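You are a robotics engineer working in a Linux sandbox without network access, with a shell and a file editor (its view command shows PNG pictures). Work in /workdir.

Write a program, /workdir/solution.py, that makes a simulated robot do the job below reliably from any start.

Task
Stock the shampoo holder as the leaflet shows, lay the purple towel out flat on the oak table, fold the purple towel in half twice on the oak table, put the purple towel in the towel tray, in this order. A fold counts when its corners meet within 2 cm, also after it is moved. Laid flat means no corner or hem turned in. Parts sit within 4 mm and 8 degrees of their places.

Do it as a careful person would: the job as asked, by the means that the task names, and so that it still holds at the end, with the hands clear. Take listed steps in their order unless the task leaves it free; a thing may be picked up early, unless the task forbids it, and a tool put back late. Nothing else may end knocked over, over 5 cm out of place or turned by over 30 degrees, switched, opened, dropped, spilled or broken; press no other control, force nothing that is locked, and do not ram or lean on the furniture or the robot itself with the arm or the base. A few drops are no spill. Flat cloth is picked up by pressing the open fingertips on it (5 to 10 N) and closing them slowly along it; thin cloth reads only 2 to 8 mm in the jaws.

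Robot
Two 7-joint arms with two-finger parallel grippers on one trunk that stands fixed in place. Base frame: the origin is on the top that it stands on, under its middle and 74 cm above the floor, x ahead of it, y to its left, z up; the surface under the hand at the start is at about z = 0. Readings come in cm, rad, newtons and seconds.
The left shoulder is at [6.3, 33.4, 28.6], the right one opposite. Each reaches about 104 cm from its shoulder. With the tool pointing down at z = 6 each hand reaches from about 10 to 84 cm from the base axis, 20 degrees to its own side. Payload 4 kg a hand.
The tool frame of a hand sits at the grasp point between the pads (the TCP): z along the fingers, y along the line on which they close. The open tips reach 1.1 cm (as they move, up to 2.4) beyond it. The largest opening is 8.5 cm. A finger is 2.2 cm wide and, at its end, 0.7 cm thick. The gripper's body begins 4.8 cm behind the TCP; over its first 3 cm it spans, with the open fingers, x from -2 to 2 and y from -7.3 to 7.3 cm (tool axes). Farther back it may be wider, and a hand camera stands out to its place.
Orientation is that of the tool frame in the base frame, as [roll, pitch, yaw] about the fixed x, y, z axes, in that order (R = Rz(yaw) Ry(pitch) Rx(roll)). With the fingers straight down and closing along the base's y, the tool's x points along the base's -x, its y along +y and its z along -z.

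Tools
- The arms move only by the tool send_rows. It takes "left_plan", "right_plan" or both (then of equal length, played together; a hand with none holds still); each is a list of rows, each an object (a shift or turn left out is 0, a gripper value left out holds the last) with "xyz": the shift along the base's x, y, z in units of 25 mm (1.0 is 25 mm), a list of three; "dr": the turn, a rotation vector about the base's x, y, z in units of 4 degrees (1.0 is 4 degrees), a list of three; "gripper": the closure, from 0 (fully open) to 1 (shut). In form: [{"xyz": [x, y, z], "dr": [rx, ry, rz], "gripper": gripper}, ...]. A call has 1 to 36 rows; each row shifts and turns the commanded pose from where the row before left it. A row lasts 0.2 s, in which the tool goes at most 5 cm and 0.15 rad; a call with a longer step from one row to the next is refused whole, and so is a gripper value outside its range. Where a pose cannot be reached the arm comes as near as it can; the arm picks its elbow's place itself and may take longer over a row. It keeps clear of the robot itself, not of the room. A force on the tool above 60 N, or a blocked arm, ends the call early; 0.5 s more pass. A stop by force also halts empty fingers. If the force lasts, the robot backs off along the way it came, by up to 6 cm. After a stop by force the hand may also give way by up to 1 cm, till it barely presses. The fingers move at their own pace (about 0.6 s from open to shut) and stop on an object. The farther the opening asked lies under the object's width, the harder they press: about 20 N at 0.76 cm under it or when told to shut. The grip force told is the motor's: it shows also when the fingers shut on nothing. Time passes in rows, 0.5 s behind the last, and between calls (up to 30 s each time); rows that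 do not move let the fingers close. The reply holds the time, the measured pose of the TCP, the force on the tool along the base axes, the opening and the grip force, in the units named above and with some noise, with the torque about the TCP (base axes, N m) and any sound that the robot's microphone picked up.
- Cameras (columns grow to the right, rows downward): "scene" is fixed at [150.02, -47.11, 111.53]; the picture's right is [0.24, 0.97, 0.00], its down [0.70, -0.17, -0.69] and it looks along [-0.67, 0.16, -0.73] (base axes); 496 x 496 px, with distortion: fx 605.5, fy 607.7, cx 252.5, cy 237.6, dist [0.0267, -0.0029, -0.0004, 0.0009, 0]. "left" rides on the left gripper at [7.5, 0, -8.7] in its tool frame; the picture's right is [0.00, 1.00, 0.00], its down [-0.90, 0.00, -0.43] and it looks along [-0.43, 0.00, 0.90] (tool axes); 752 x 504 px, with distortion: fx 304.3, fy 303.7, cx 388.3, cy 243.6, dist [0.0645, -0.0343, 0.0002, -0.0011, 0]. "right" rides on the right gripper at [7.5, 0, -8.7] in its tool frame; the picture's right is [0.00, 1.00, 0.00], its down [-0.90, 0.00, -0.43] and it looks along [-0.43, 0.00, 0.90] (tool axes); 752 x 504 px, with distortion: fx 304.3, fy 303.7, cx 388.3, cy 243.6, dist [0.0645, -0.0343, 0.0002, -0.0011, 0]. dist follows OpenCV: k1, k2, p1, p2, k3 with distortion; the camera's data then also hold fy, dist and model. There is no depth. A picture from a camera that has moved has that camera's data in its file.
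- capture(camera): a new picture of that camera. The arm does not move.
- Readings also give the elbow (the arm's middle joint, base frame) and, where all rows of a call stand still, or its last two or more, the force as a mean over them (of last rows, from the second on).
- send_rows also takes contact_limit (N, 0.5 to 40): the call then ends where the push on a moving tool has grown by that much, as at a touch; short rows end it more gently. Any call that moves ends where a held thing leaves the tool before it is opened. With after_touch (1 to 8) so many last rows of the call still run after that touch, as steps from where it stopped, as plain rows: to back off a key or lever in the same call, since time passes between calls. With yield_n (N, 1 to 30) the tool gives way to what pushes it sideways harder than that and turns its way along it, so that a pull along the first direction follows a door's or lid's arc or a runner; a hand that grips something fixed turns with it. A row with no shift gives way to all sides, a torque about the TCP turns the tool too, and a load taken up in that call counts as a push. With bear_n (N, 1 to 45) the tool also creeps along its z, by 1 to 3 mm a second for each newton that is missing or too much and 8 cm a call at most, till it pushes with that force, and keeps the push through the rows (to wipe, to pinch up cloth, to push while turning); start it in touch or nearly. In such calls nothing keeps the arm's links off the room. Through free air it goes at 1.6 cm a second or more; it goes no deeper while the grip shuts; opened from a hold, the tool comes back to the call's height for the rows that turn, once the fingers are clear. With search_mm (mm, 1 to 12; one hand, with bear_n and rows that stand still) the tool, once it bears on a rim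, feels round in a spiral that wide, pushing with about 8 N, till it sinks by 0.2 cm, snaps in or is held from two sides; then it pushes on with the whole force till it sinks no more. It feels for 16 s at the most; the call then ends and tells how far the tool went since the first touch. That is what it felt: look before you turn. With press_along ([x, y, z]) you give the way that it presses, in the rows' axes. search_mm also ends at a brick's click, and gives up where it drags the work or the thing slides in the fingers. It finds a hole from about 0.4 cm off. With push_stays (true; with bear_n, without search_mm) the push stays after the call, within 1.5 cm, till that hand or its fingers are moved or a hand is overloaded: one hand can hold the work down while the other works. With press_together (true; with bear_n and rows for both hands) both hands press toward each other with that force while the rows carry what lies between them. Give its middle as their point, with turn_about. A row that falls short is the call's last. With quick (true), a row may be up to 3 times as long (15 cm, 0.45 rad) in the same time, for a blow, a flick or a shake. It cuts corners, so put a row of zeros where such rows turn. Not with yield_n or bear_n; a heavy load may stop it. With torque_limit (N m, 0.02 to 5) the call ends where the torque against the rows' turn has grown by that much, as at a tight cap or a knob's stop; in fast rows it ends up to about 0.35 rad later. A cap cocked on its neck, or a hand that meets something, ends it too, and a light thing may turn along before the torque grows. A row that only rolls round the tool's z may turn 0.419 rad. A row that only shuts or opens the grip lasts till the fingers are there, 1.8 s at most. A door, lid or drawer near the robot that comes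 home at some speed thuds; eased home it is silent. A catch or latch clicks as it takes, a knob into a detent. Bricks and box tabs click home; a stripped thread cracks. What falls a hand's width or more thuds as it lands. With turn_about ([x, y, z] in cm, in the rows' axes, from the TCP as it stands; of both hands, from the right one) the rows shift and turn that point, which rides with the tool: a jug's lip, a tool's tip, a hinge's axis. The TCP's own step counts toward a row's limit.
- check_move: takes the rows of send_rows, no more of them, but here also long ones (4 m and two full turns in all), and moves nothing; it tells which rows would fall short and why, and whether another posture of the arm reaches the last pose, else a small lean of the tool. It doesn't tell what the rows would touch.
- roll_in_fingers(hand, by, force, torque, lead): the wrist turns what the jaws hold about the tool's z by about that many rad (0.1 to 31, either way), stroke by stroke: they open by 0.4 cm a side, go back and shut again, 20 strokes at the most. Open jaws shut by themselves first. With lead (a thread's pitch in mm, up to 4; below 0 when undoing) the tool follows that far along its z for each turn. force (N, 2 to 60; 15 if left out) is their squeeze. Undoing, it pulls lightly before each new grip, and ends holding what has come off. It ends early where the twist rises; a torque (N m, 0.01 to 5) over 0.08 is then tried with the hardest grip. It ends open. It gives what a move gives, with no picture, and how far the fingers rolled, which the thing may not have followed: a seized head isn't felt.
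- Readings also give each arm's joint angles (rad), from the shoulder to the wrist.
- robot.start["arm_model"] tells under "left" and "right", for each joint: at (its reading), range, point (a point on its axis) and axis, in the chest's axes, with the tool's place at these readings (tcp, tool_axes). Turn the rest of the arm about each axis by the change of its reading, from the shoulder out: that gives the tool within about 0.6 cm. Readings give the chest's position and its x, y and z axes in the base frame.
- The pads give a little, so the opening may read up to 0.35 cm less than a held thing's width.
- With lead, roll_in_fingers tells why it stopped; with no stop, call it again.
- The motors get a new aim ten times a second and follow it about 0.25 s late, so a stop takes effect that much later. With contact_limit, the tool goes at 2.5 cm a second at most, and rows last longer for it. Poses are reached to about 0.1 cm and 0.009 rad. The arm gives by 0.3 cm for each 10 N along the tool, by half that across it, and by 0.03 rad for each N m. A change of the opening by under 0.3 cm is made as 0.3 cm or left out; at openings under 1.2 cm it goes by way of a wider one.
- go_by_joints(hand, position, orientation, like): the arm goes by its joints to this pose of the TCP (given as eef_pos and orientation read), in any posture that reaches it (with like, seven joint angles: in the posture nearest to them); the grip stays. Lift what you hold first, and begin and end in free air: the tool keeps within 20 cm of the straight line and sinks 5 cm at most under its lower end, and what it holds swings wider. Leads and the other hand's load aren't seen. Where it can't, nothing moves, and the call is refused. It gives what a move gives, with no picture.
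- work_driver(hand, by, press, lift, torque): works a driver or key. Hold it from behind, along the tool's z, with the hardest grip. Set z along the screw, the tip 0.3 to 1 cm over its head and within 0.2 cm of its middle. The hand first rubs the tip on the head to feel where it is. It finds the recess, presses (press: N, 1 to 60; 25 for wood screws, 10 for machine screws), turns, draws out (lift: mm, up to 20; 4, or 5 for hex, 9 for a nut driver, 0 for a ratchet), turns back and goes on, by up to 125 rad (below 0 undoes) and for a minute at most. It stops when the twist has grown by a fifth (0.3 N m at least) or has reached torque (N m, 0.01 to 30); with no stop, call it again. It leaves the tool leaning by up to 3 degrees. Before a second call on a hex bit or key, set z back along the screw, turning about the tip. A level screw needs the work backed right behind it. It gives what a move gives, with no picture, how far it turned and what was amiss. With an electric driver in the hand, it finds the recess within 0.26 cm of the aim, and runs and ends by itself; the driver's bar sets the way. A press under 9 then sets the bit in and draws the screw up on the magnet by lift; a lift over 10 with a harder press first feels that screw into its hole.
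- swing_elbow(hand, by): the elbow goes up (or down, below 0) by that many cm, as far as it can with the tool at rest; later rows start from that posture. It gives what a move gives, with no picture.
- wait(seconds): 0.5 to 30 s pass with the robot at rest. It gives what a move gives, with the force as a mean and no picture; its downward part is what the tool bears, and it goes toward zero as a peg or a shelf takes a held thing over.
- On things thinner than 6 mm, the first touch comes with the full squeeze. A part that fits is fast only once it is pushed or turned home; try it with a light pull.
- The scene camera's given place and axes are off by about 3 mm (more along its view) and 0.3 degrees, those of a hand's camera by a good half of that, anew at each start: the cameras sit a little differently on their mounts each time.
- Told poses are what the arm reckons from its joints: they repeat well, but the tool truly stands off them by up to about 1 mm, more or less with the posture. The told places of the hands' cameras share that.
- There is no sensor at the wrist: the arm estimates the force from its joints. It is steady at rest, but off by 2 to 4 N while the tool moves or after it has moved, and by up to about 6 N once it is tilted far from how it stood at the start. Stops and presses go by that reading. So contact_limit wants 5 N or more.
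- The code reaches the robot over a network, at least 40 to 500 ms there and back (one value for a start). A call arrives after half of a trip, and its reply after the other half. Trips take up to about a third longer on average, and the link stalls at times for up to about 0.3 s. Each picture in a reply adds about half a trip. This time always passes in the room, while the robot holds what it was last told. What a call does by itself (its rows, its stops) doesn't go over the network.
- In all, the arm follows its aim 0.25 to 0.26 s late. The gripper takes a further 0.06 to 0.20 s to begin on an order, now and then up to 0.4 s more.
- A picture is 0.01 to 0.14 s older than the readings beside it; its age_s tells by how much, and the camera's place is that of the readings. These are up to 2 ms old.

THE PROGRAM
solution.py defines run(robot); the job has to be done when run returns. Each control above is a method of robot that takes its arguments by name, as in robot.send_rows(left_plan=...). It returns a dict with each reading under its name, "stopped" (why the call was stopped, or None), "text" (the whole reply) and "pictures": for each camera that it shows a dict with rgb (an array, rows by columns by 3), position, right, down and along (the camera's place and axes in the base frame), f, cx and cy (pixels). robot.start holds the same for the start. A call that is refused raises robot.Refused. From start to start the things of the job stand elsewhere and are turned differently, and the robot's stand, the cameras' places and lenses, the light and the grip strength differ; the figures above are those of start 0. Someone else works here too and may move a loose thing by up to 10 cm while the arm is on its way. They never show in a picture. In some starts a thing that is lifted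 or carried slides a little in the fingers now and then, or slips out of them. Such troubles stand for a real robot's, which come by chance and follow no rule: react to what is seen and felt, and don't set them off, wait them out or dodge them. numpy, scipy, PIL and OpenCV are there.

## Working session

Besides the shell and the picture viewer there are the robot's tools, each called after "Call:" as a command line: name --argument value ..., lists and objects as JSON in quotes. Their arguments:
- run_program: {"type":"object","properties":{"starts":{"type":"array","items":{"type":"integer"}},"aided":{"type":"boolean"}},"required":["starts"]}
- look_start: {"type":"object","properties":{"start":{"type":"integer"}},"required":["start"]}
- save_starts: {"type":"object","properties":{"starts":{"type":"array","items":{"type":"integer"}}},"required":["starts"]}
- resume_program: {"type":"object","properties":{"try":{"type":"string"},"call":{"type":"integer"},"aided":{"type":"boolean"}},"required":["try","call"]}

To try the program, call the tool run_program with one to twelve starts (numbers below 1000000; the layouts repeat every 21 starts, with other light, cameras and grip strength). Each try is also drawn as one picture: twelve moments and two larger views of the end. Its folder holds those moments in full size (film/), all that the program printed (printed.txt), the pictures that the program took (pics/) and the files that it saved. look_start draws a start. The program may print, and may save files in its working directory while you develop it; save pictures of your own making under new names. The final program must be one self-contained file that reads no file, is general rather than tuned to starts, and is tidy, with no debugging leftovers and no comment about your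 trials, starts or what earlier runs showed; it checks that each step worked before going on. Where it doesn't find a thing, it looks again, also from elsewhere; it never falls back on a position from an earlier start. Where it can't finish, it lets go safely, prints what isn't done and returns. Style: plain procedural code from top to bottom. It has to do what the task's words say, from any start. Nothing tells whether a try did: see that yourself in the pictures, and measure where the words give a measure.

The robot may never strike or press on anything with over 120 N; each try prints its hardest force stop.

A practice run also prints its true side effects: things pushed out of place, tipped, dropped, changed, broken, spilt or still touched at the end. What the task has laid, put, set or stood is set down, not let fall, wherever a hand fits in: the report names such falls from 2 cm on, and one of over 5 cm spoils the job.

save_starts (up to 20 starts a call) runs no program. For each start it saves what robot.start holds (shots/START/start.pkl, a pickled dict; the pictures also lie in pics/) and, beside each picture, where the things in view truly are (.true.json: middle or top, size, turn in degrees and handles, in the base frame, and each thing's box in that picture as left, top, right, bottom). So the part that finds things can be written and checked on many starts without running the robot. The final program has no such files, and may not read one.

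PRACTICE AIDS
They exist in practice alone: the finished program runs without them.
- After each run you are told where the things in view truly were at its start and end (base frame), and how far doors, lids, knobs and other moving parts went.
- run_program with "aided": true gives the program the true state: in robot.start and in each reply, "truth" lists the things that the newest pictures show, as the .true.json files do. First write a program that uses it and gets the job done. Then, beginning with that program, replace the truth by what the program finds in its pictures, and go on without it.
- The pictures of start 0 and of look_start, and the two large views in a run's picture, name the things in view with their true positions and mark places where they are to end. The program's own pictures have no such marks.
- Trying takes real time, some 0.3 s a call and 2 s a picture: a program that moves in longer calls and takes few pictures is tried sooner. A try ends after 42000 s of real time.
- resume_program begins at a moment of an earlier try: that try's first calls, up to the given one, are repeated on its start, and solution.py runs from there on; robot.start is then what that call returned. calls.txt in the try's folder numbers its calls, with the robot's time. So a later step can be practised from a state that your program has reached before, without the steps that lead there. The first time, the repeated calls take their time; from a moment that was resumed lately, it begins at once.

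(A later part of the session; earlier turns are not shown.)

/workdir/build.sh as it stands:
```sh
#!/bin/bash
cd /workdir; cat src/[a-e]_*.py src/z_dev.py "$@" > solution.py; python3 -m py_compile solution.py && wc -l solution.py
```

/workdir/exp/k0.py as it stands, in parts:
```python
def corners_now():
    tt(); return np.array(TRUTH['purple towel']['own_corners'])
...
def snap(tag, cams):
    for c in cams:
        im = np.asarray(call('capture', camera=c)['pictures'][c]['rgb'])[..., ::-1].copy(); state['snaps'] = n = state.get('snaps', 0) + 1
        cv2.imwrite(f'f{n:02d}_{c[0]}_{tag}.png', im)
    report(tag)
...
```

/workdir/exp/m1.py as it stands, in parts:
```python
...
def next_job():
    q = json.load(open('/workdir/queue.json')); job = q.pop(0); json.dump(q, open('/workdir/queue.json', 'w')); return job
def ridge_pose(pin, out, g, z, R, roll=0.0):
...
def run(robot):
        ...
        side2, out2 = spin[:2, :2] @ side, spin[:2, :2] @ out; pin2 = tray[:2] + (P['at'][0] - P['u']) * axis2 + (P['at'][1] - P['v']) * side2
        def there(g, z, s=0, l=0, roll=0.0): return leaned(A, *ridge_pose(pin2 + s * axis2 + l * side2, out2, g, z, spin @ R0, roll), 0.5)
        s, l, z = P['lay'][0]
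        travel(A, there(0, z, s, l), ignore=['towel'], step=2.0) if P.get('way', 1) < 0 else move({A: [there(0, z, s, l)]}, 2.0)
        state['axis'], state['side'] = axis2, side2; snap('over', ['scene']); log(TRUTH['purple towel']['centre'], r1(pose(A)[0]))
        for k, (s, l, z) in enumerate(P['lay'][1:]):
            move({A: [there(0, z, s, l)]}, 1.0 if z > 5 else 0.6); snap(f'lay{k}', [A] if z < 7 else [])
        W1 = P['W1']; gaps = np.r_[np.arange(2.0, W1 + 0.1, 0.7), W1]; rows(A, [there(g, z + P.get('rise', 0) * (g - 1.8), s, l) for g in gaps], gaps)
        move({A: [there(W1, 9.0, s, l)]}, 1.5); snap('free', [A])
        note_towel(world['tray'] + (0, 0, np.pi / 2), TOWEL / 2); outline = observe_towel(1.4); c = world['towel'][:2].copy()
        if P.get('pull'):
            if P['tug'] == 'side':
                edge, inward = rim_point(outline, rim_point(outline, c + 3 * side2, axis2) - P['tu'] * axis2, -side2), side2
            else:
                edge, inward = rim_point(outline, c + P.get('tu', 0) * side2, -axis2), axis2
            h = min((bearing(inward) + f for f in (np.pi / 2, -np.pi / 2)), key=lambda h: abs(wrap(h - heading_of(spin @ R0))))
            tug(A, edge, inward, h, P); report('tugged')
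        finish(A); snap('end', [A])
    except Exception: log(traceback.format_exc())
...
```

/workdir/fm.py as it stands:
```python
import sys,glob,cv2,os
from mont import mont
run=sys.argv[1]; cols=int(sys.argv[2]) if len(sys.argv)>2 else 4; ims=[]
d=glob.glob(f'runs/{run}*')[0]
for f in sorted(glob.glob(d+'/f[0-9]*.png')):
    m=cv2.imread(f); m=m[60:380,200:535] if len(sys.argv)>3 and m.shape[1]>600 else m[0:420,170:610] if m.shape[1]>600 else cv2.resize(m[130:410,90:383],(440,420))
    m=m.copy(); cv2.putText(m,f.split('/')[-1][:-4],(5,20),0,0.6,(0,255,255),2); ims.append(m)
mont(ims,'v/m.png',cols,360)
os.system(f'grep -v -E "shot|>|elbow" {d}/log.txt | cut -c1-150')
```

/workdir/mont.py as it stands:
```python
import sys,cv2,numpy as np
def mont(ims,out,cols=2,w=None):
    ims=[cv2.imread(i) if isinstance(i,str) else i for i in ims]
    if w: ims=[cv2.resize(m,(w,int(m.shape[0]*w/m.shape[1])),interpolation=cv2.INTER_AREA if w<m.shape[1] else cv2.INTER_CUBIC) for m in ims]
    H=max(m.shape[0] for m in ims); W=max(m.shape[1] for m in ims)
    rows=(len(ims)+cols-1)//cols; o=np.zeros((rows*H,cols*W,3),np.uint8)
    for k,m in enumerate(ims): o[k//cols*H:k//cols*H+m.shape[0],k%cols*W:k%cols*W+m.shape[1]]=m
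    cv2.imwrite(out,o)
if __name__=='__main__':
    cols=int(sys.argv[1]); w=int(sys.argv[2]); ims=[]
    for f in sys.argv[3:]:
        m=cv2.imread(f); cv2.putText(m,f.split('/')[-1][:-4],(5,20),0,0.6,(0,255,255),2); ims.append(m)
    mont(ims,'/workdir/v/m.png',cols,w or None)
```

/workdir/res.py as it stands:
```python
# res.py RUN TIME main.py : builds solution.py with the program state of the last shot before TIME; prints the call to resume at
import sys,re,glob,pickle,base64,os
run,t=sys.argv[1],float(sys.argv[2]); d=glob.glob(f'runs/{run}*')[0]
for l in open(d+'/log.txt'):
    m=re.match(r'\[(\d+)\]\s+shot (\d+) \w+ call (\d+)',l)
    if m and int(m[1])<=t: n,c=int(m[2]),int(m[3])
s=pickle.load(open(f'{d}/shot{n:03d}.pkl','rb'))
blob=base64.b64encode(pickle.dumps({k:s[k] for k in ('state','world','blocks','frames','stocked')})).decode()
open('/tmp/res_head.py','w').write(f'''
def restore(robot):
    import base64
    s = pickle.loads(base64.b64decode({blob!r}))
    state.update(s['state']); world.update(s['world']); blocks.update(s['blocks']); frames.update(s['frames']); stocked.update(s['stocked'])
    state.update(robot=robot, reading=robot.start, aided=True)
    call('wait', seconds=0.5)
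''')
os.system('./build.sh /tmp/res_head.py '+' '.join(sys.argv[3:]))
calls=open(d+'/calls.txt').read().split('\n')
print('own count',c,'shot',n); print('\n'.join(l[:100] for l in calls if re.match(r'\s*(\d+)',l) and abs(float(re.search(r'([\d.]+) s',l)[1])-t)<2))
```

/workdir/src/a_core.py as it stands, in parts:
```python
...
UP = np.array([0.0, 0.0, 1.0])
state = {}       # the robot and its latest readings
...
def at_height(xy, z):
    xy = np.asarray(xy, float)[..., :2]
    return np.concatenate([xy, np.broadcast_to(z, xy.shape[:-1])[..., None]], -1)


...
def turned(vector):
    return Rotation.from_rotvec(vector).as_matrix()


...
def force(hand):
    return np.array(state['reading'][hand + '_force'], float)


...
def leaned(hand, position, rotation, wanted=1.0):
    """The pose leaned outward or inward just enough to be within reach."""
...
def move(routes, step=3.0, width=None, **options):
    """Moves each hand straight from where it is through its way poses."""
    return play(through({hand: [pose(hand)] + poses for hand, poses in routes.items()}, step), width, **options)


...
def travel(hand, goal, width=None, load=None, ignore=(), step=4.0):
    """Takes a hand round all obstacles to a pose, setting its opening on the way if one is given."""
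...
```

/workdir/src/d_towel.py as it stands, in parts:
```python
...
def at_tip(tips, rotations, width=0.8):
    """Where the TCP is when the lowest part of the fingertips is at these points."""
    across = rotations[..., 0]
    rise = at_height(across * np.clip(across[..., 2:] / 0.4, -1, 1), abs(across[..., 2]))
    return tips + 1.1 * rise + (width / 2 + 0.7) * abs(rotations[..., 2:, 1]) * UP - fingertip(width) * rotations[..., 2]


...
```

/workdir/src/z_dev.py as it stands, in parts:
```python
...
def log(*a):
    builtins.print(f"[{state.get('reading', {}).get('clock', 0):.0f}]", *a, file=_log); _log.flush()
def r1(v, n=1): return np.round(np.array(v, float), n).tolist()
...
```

```bash
cd /workdir; python3 fm.py 049 5; python3 fm.py 050 5
```

```text
[294] towel [37.36, 29.33, 1.46] [22.3, 13.45] area 0.252 1 T [[42.2, 17.4, 0.8], [42.8, 17.8, 0.3], [42.4, 18.8, 2.1], [42.3, 17.4, 1.5]] open 0.27 t
start        along [0.5, 0.5, -0.9] side [-0.6, -0.5, -0.5] z [0.3, 0.8, 1.5, 2.1] max 1.4 top 3.4 w [8.51, 5.52]
end          along [0.5, 0.4, -0.8] side [-0.6, -0.4, -0.2] z [0.3, 0.9, 1.4, 2.0] max 1.3 top 3.1 w [0.0, 5.52]
[444] towel [36.91, 28.25, 1.44] [22.18, 13.59] area 0.253 1 T [[41.3, 16.4, 0.9], [41.9, 16.8, 0.3], [41.8, 17.6, 2.0], [41.5, 16.4, 1.4]] open 0.27 
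end          along [0.5, 0.4, -0.8] side [-0.6, -0.4, -0.2] z [0.3, 0.9, 1.4, 2.0] max 1.3 top 3.1 w [8.51, 5.52]
[0] {'th': 1.571, 'u': 1.3, 'v': 3.8, 'W0': 7.5, 'Z': 1.1, 'way': 1, 'lift': [[-1, 0, 5], [-5, -1.5, 13], [-8, -2.5, 19]], 'at': [10.0, 6.0], 'lay': [
[294] towel [37.36, 29.33, 1.46] [22.3, 13.45] area 0.252 1 T [[42.2, 17.4, 0.8], [42.8, 17.8, 0.3], [42.4, 18.8, 2.1], [42.3, 17.4, 1.5]] open 0.27 t
start        along [0.5, 0.5, -0.9] side [-0.6, -0.5, -0.5] z [0.3, 0.8, 1.5, 2.1] max 1.4 top 3.4 w [8.51, 5.52]
[299] [-2.8, 1.1, 7.2]
[303] [0.9, 4.6, 11.2]
shut         along [0.4, 1.2, 0.1] side [-0.6, -0.7, -1.1] z [0.3, 0.7, 1.2, 1.7] max 1.4 top 4.5 w [1.68, 5.52]
up           along [1.3, 1.9, 0.9] side [-0.7, -0.7, -1.1] z [15.9, 16.9, 17.2, 18.9] max 2.0 top 21.8 w [1.63, 5.52]
[307] [35.3, 29.5, 13.6] [37.4, 28.2, 21.0]
over         along [1.1, 1.5, 0.9] side [-1.0, -1.2, -1.2] z [15.8, 16.9, 17.2, 18.9] max 1.9 top 22.2 w [1.56, 5.52]
[313] [75.4, 50.4, 13.9] [74.2, 48.0, 21.4]
lay0         along [1.0, 1.5, 0.8] side [-1.1, -1.2, -1.3] z [11.8, 12.9, 13.3, 15.0] max 1.9 top 18.2 w [1.56, 5.52]
lay1         along [1.1, 1.5, 0.8] side [-1.2, -1.3, -1.4] z [4.9, 6.0, 6.4, 8.1] max 2.0 top 11.3 w [1.56, 5.52]
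lay2         along [1.0, 1.4, 0.7] side [-1.2, -1.3, -1.4] z [1.4, 2.5, 3.0, 4.7] max 1.9 top 7.9 w [1.56, 5.52]
lay3         along [0.2, 0.5, -0.5] side [-1.1, -1.3, -1.2] z [0.7, 1.4, 1.9, 3.0] max 1.4 top 6.2 w [1.56, 5.52]
lay4         along [0.0, 0.2, -0.8] side [-1.2, -1.4, -1.3] z [0.7, 1.3, 1.8, 2.7] max 1.5 top 5.7 w [1.56, 5.52]
free         along [0.8, 1.1, -0.4] side [-0.8, -0.6, -1.0] z [0.8, 1.0, 1.5, 7.3] max 1.6 top 9.1 w [4.83, 5.52]
[337] towel [63.54, 46.3, 0.06] [20.77, 14.64] area 0.233 1 T [[57.9, 40.4, 0.8], [58.8, 39.5, 0.7], [57.8, 39.2, 3.7], [57.3, 39.8, 1.1]] open 0.22 t
[337] far
[346] Traceback (most recent call last):
  File "solution.py", line 1786, in run
    tug(A, edge, inward, h, P); report('tugged')
    ~~~^^^^^^^^^^^^^^^^^^^^^^^
  File "solution.py", line 1751, in tug
    pinch(A, (edge, inward, heading, style), tool(heading)); snap('tugshut', [A])
    ~~~~~^^^^^^^^^^^^^^^^^^^^^^^^^^^^^^^^^^^^^^^^^^^^^^^^^^
  File "solution.py", line 1293, in pinch
    travel(hand, fingers(width, 7.0), width)
    ~~~~~~^^^^^^^^^^^^^^^^^^^^^^^^^^^^^^^^^^
  File "solution.py", line 329, in travel
    raise Trouble(f'the {hand} hand did not arrive')
```

View /workdir/v/m.png

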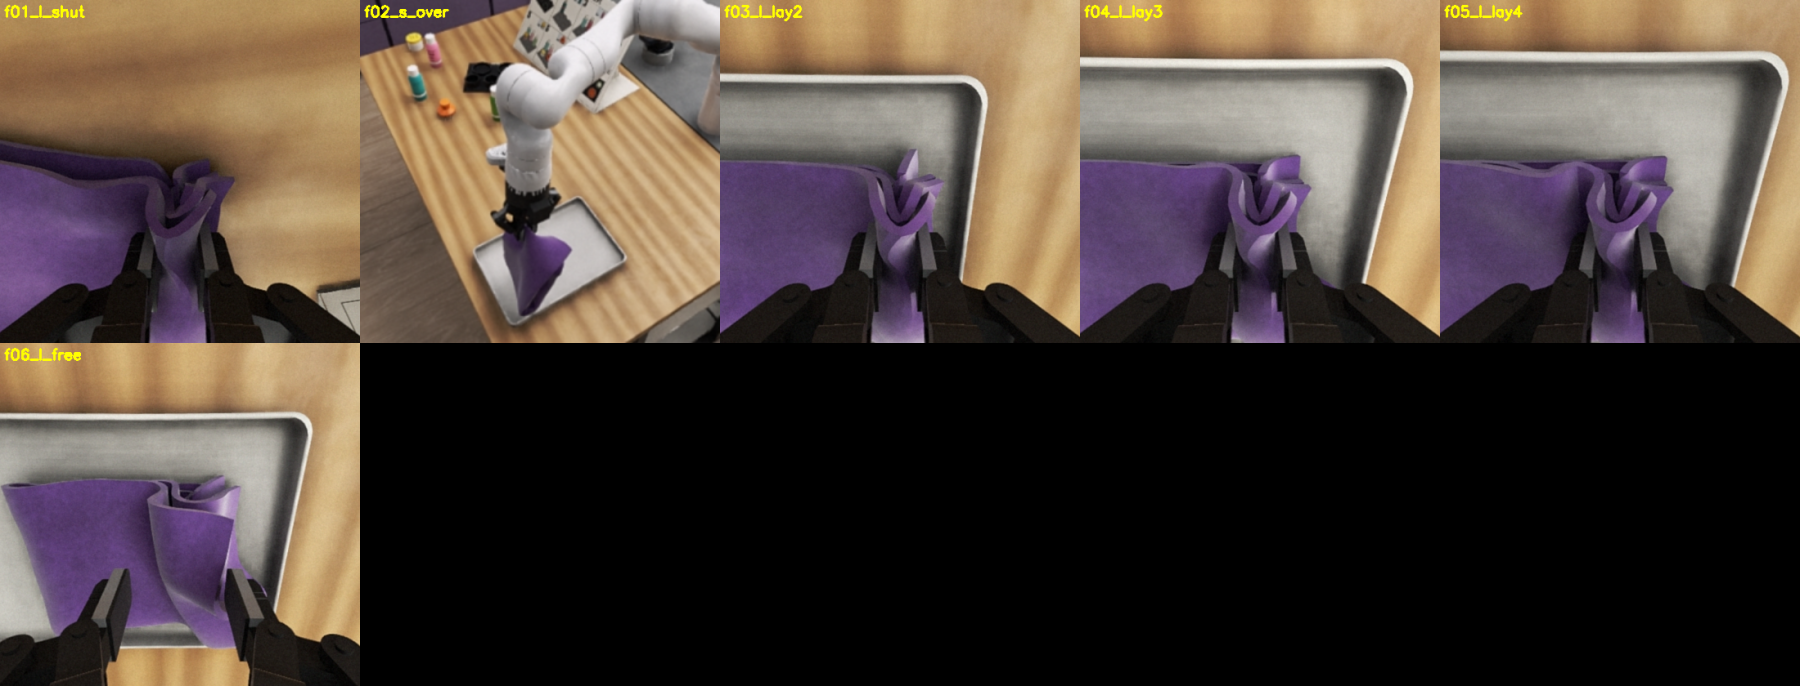

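```bash
cd /workdir && grep -- "-> along" runs/049*/log.txt | cut -c1-160
```

```text
[304] g0 u3 v3 z1.7 f1.2 d 1.5 0 -> along [1.5, 1.5, 1.6, 1.6] side [-0.2, -0.2, -0.2, -0.1] top 3.3
[311] g0 u3 v3 z1.7 f0.4 d 0 1.5 -> along [-0.3, -0.3, -0.3, -0.3] side [1.7, 1.6, 1.7, 1.6] top 3.2
[318] g0 u3 v3 z1.7 f3.6 d -1.5 0 -> along [-1.4, -1.3, -1.4, -1.3] side [0.1, 0.2, 0.1, 0.1] top 3.2
[324] g0 u3 v3 z1.7 f1.3 d 0 -1.5 -> along [0.5, 0.4, 0.5, 0.4] side [-1.7, -1.7, -1.7, -1.6] top 3.3
[331] g8 u3.5 v6.7 z1.7 f0.2 d 1.5 0 -> along [1.5, 1.4, 1.4, 1.5] side [0.1, -0.0, 0.1, -0.0] top 3.2
[338] g8 u3.5 v6.7 z1.7 f1.5 d 0 1.5 -> along [-0.2, -0.1, -0.2, -0.2] side [1.4, 1.5, 1.5, 1.6] top 3.0
[345] g8 u3.5 v6.7 z1.7 f0.9 d -1.5 0 -> along [-1.4, -1.4, -1.4, -1.4] side [0.0, 0.0, -0.1, -0.1] top 3.1
[352] g8 u3.5 v6.7 z1.7 f2.1 d 0 -1.5 -> along [0.2, 0.2, 0.3, 0.3] side [-1.5, -1.6, -1.5, -1.5] top 3.1
[359] g0 u3 v3 z1.2 f3.2 d 1.5 0 -> along [1.4, 1.4, 1.4, 1.4] side [-0.0, -0.0, -0.0, -0.0] top 3.2
[367] g0 u3 v3 z1.2 f4.6 d 0 1.5 -> along [-0.1, -0.1, -0.2, -0.2] side [1.4, 1.4, 1.4, 1.5] top 3.0
[374] g0 u3 v3 z1.2 f3.3 d -1.5 0 -> along [-1.4, -1.4, -1.3, -1.4] side [0.1, 0.2, 0.2, 0.1] top 3.1
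[382] g0 u3 v3 z1.2 f4.7 d 0 -1.5 -> along [0.3, 0.3, 0.2, 0.3] side [-1.5, -1.6, -1.6, -1.5] top 3.2
[389] g8 u3.5 v6.7 z1.2 f3.7 d 1.5 0 -> along [1.5, 1.5, 1.5, 1.5] side [-0.1, -0.1, -0.0, -0.1] top 3.1
[396] g8 u3.5 v6.7 z1.2 f6.6 d 0 1.5 -> along [-0.0, -0.1, -0.1, -0.1] side [1.2, 1.3, 1.3, 1.3] top 2.9
[404] g8 u3.5 v6.7 z1.2 f7.1 d -1.5 0 -> along [-1.4, -1.4, -1.4, -1.4] side [-0.1, -0.2, -0.2, -0.2] top 3.0
[412] g8 u3.5 v6.7 z1.2 f4.0 d 0 -1.5 -> along [0.1, 0.1, 0.1, 0.2] side [-1.7, -1.6, -1.7, -1.7] top 3.1
[420] g0 u3 v10 z1.5 f2.8 d 1.5 0 -> along [1.2, 1.2, 1.2, 1.2] side [0.2, 0.1, 0.2, 0.2] top 3.1
[426] g0 u3 v10 z1.5 f0.7 d 0 1.5 -> along [-0.5, -0.5, -0.5, -0.6] side [1.4, 1.5, 1.4, 1.3] top 3.0
[433] g0 u3 v10 z1.5 f1.7 d -1.5 0 -> along [-0.9, -0.9, -0.9, -0.9] side [-0.2, -0.2, -0.2, -0.1] top 3.1
[440] g0 u3 v10 z1.5 f4.0 d 0 -1.5 -> along [0.5, 0.5, 0.5, 0.6] side [-1.5, -1.5, -1.5, -1.4] top 3.1
```

```bash
cd /workdir && python3 - <<'EOF'
s=open('exp/m1.py').read()
s=s.replace("""        if P.get('pull'):""","""        R = spin @ R0
        for g, u, v, z, a, sd in P.get('smooth', []):
            C = corners_now()[state['lay']]; p = C[0, :2] - u * axis2 - v * side2; d = a * axis2 + sd * side2
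            Rs = turned(np.pi / 2 * UP * P.get('turn', 1)) @ R if g > 1 else R
            def at(q, z):
                Rl = leaned(A, at_tip(at_height(q, z), Rs, max(g, 0.6)), Rs, 1.5)[1]; return at_tip(at_height(q, z), Rl, max(g, 0.6)), Rl
            travel(A, at(p, 9.0), g, ignore=['towel']); move({A: [at(p, 4.0)]}, 1.5); f0 = force(A); move({A: [at(p, z), at(p, z)]}, 0.5); f = force(A) - f0
            move({A: [at(p + d, z), at(p + d, z), at(p + d, z + 1), at(p + d, 7.0)]}, 0.6)
            D = corners_now()[state['lay']] - C
            log(f'g{g} u{u} v{v} z{z} f{f[2]:.1f} d {a} {sd} : along', r1(D[:, :2] @ axis2), 'side', r1(D[:, :2] @ side2)); snap('smooth', [A])
        if P.get('pull'):""")
s=s.replace("""        move({A: [there(W1, 9.0, s, l)]}, 1.5); snap('free', [A])""","""        log(r1(force(A) - f0)); snap('open', [A]); move({A: [there(W1, 9.0, s, l)]}, 1.5); snap('free', [A])""")
open('exp/m1.py','w').write(s)
import json
base={"th":1.571,"u":1.3,"v":3.2,"W0":8.0,"Z":1.1,"way":1,"lift":[[-1,0,5],[-5,-1.5,13],[-8,-2.5,19]],"at":[11.5,6.3],"lay":[[-14,-4.5,19],[-13,-4.5,15],[-3,-1.5,8],[1.8,0.4,4.6],[0.2,0,2.6],[0,0,1.5]],"W1":8.5,"rise":0.0}
json.dump([dict(base,smooth=[[0,11,5,1.8,-2.5,0],[0,3,3,2.1,0,-1.5],[0,3,3,2.1,1.5,0],[0,3,3,1.6,0,1.5]]),
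 dict(base,W1=7.0,rise=0.35,at=[11.5,6.3],smooth=[[0,8.5,4,1.8,-5.5,0]])],open('queue.json','w'))
EOF
python3 res.py 029_start13 291 exp/k0.py exp/m1.py >/dev/null
```

```text
(no output)
```

Call:
resume_program --try "029_start13" --call 136 --aided true

```text
start 13: the program ran to its end; ended at 385 s after 82 calls; force stops 0; side effects: none; picture: runs/051_start13/film.png
truly, at the start (base frame, cm): shampoo holder middle [51.8, -18.1, 1.5], turned -31.0 degrees; small shampoo bottle middle [74.7, -21.3, 5.8], turned 55.0 degrees; small rinse bottle middle [65.0, -33.8, 5.8], turned 133.0 degrees; scalp tonic bottle middle [58.0, -1.1, 5.8], turned -32.0 degrees; small mask tub middle [67.5, -46.5, 2.1], turned -95.0 degrees; scalp brush middle [70.4, -10.6, 2.4], turned 153.0 degrees; purple towel middle [61.2, 14.9, 2.1], its own corners [[64.0, 16.3, 0.3], [70.8, 10.0, 1.8], [69.2, 9.5, 4.8], [44.6, 10.6, 0.7]], 30% lying open; oak table top [49.8, 9.0, 0.0], turned 90.0 degrees; towel tray top [68.0, 45.5, 0.5], turned 90.0 degrees; shampoo holder leaflet middle [26.7, -9.9, 13.3], turned 97.0 degrees
truly, at the end (base frame, cm): shampoo holder middle [51.8, -18.1, 1.5], turned -31.0 degrees; small shampoo bottle middle [74.7, -21.3, 5.8], turned 55.0 degrees; small rinse bottle middle [65.0, -33.8, 5.8], turned 133.0 degrees; scalp tonic bottle middle [58.0, -1.1, 5.8], turned -32.0 degrees; small mask tub middle [67.5, -46.5, 2.1], turned -95.0 degrees; scalp brush middle [70.4, -10.6, 2.4], turned 153.0 degrees; purple towel middle [61.0, 45.2, 2.2], its own corners [[54.1, 40.1, 0.7], [55.3, 39.5, 0.7], [52.1, 39.3, 2.3], [52.2, 39.5, 1.6]], 23% lying open; oak table top [49.8, 9.0, 0.0], turned 90.0 degrees; towel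 tray top [68.0, 45.5, 0.5], turned 90.0 degrees; towel tray middle [68.0, 45.5, 1.1], turned 90.0 degrees
```

Call:
resume_program --try "029_start13" --call 136 --aided true

```text
start 13: the program ran to its end; ended at 360 s after 58 calls; force stops 0; side effects: none; picture: runs/052_start13/film.png
truly, at the start (base frame, cm): shampoo holder middle [51.8, -18.1, 1.5], turned -31.0 degrees; small shampoo bottle middle [74.7, -21.3, 5.8], turned 55.0 degrees; small rinse bottle middle [65.0, -33.8, 5.8], turned 133.0 degrees; scalp tonic bottle middle [58.0, -1.1, 5.8], turned -32.0 degrees; small mask tub middle [67.5, -46.5, 2.1], turned -95.0 degrees; scalp brush middle [70.4, -10.6, 2.4], turned 153.0 degrees; purple towel middle [61.2, 14.9, 2.1], its own corners [[64.0, 16.3, 0.3], [70.8, 10.0, 1.8], [69.2, 9.5, 4.8], [44.6, 10.6, 0.7]], 30% lying open; oak table top [49.8, 9.0, 0.0], turned 90.0 degrees; towel tray top [68.0, 45.5, 0.5], turned 90.0 degrees; shampoo holder leaflet middle [26.7, -9.9, 13.3], turned 97.0 degrees
truly, at the end (base frame, cm): shampoo holder middle [51.8, -18.1, 1.5], turned -31.0 degrees; small shampoo bottle middle [74.7, -21.3, 5.8], turned 55.0 degrees; small rinse bottle middle [65.0, -33.8, 5.8], turned 133.0 degrees; scalp tonic bottle middle [58.0, -1.1, 5.8], turned -32.0 degrees; small mask tub middle [67.5, -46.5, 2.1], turned -95.0 degrees; scalp brush middle [70.4, -10.6, 2.4], turned 153.0 degrees; purple towel middle [64.0, 45.0, 2.3], its own corners [[56.1, 39.6, 1.5], [56.6, 39.2, 1.0], [58.2, 38.8, 3.9], [56.1, 39.1, 2.7]], 22% lying open; oak table top [49.8, 9.0, 0.0], turned 90.0 degrees; towel tray top [68.0, 45.5, 0.5], turned 90.0 degrees; towel tray middle [68.0, 45.5, 1.1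], turned 90.0 degrees
```

```bash
cd /workdir; python3 fm.py 051 6 | tail -n +3; cp v/m.png v/m1.png; python3 fm.py 052 5 | tail -n +9
```

```text
start        along [0.5, 0.5, -0.9] side [-0.6, -0.5, -0.5] z [0.3, 0.8, 1.5, 2.1] max 1.4 top 3.4 w [8.51, 5.52]
[299] [-1.4, 0.2, 7.1]
[303] [-0.1, 3.7, 13.4]
shut         along [0.5, 0.8, -0.5] side [-0.6, -0.5, -0.9] z [0.3, 0.7, 1.3, 1.6] max 1.3 top 4.7 w [2.0, 5.52]
up           along [0.9, 1.2, 0.2] side [-0.5, -0.4, -0.8] z [16.0, 16.7, 17.1, 18.8] max 1.3 top 21.9 w [1.91, 5.52]
[307] [35.7, 29.3, 14.3] [38.0, 28.2, 20.9]
over         along [0.9, 1.3, 0.3] side [-0.5, -0.3, -0.6] z [15.9, 16.7, 17.2, 19.0] max 1.3 top 22.2 w [1.79, 5.52]
[312] [74.0, 49.6, 14.5] [72.8, 47.2, 21.4]
lay0         along [1.0, 1.2, 0.2] side [-0.5, -0.3, -0.6] z [12.1, 12.9, 13.4, 15.2] max 1.2 top 18.4 w [1.79, 5.52]
lay1         along [1.0, 1.2, 0.2] side [-0.5, -0.3, -0.6] z [4.9, 5.7, 6.3, 8.1] max 1.2 top 11.3 w [1.79, 5.52]
lay2         along [1.1, 1.3, 0.3] side [-0.5, -0.4, -0.7] z [1.7, 2.5, 3.0, 4.8] max 1.4 top 8.0 w [1.79, 5.52]
lay3         along [0.4, 0.6, -0.7] side [-0.6, -0.5, -0.7] z [0.7, 1.3, 1.9, 3.2] max 1.3 top 6.4 w [1.84, 5.52]
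lay4         along [0.3, 0.5, -0.9] side [-0.5, -0.4, -0.7] z [0.7, 1.3, 1.9, 2.8] max 1.4 top 6.1 w [1.84, 5.52]
[328] [-13.1, 2.3, 26.8]
open         along [0.4, 0.8, -0.6] side [-0.6, -0.5, -0.8] z [0.7, 0.9, 1.4, 2.3] max 1.4 top 6.0 w [8.51, 5.52]
free         along [0.5, 0.8, -1.5] side [-0.3, -0.1, -0.9] z [0.8, 1.3, 2.1, 7.2] max 2.4 top 9.5 w [8.28, 5.52]
[338] towel [61.62, 45.6, 3.07] [18.99, 15.26] area 0.216 1 T [[56.1, 39.7, 0.8], [56.9, 39.3, 0.7], [54.5, 39.4, 2.6], [54.7, 39.6, 1.6]] open 0.21 t
[354] g0 u11 v5 z1.8 f0.8 d -2.5 0 : along [0.0, -0.1, -0.6, -0.6] side [0.0, -0.0, 0.1, -0.0]
smooth       along [0.7, 1.6, 1.8] side [-0.4, -0.2, -0.1] z [0.7, 0.8, 1.5, 2.5] max 1.8 top 6.4 w [0.0, 5.52]
[362] g0 u3 v3 z2.1 f4.0 d 0 -1.5 : along [0.6, 1.0, 2.2, 1.7] side [-0.2, -0.5, -0.4, -0.5]
smooth       along [1.1, 3.2, 2.9] side [-0.7, -0.4, -0.4] z [0.7, 0.7, 2.3, 3.1] max 3.2 top 4.8 w [0.0, 5.52]
[370] g0 u3 v3 z2.1 f5.0 d 1.5 0 : along [0.8, 1.0, 0.9, 1.1] side [0.0, 0.0, -0.5, -0.4]
smooth       along [1.3, 3.3, 3.2] side [-0.7, -0.9, -0.8] z [0.7, 0.7, 1.6, 2.4] max 3.4 top 4.9 w [0.0, 5.52]
[378] g0 u3 v3 z1.6 f8.0 d 0 1.5 : along [0.2, 0.1, -0.0, 0.2] side [0.0, 0.1, 0.9, 1.0]
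smooth       along [1.2, 3.1, 3.2] side [-0.6, 0.0, 0.2] z [0.7, 0.7, 1.6, 2.3] max 3.2 top 4.9 w [0.0, 5.52]
[384] towel [61.36, 45.35, 3.09] [20.05, 14.95] area 0.237 1 T [[54.1, 40.1, 0.7], [55.3, 39.5, 0.7], [52.1, 39.3, 2.3], [52.2, 39.5, 1.6]] open 0.23 
end          along [1.2, 3.1, 3.2] side [-0.5, 0.2, 0.4] z [0.7, 0.7, 1.6, 2.3] max 3.2 top 4.9 w [8.51, 5.52]
end          along [1.2, 3.1, 3.2] side [-0.5, 0.2, 0.4] z [0.7, 0.7, 1.6, 2.3] max 3.2 top 4.9 w [8.51, 5.52]
over         along [1.1, 1.4, 0.5] side [-0.5, -0.3, -0.7] z [15.9, 16.7, 17.2, 19.0] max 1.4 top 22.3 w [1.84, 5.52]
[313] [73.6, 49.6, 14.3] [72.8, 47.0, 21.3]
lay0         along [1.0, 1.3, 0.3] side [-0.5, -0.4, -0.8] z [12.0, 12.8, 13.3, 15.1] max 1.4 top 18.4 w [1.84, 5.52]
lay1         along [1.1, 1.3, 0.3] side [-0.5, -0.4, -0.8] z [5.0, 5.8, 6.3, 8.2] max 1.4 top 11.4 w [1.79, 5.52]
lay2         along [1.1, 1.4, 0.3] side [-0.4, -0.3, -0.7] z [1.5, 2.3, 2.9, 4.7] max 1.4 top 7.9 w [1.79, 5.52]
lay3         along [0.4, 0.7, -0.7] side [-0.6, -0.5, -0.8] z [0.7, 1.3, 1.9, 3.2] max 1.4 top 6.4 w [1.84, 5.52]
lay4         along [0.3, 0.5, -1.0] side [-0.6, -0.6, -0.9] z [0.7, 1.3, 1.8, 2.7] max 1.5 top 5.9 w [1.84, 5.52]
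[328] [-4.9, -0.3, 2.9]
open         along [0.4, 0.8, -0.4] side [-0.4, -0.3, -0.6] z [0.7, 1.1, 1.6, 2.8] max 1.2 top 6.1 w [7.04, 5.52]
free         along [0.6, 1.0, -0.2] side [-0.2, 0.2, 0.2] z [0.7, 0.9, 1.7, 3.4] max 1.2 top 6.0 w [6.97, 5.52]
[338] towel [61.4, 45.57, 3.02] [19.4, 14.47] area 0.207 1 T [[56.2, 39.5, 0.9], [56.8, 39.3, 0.7], [57.0, 39.1, 3.4], [55.8, 39.1, 1.7]] open 0.2 top
[353] g0 u8.5 v4 z1.8 f2.5 d -5.5 0 : along [0.2, 0.1, -0.3, -1.2] side [0.1, -0.1, -0.0, 0.3]
smooth       along [0.5, 0.5, -1.6] side [-0.4, 0.1, 0.4] z [1.0, 1.5, 2.7, 3.9] max 2.2 top 7.2 w [0.0, 5.52]
[359] towel [64.39, 45.12, 3.11] [19.17, 13.94] area 0.216 1 T [[56.1, 39.6, 1.5], [56.6, 39.2, 1.0], [58.2, 38.8, 3.9], [56.1, 39.1, 2.7]] open 0.22 
end          along [0.5, 0.5, -1.6] side [-0.4, 0.1, 0.3] z [1.0, 1.5, 2.7, 3.9] max 2.2 top 7.2 w [8.51, 5.52]
end          along [0.5, 0.5, -1.6] side [-0.4, 0.1, 0.3] z [1.0, 1.5, 2.7, 3.9] max 2.2 top 7.2 w [8.51, 5.52]
```

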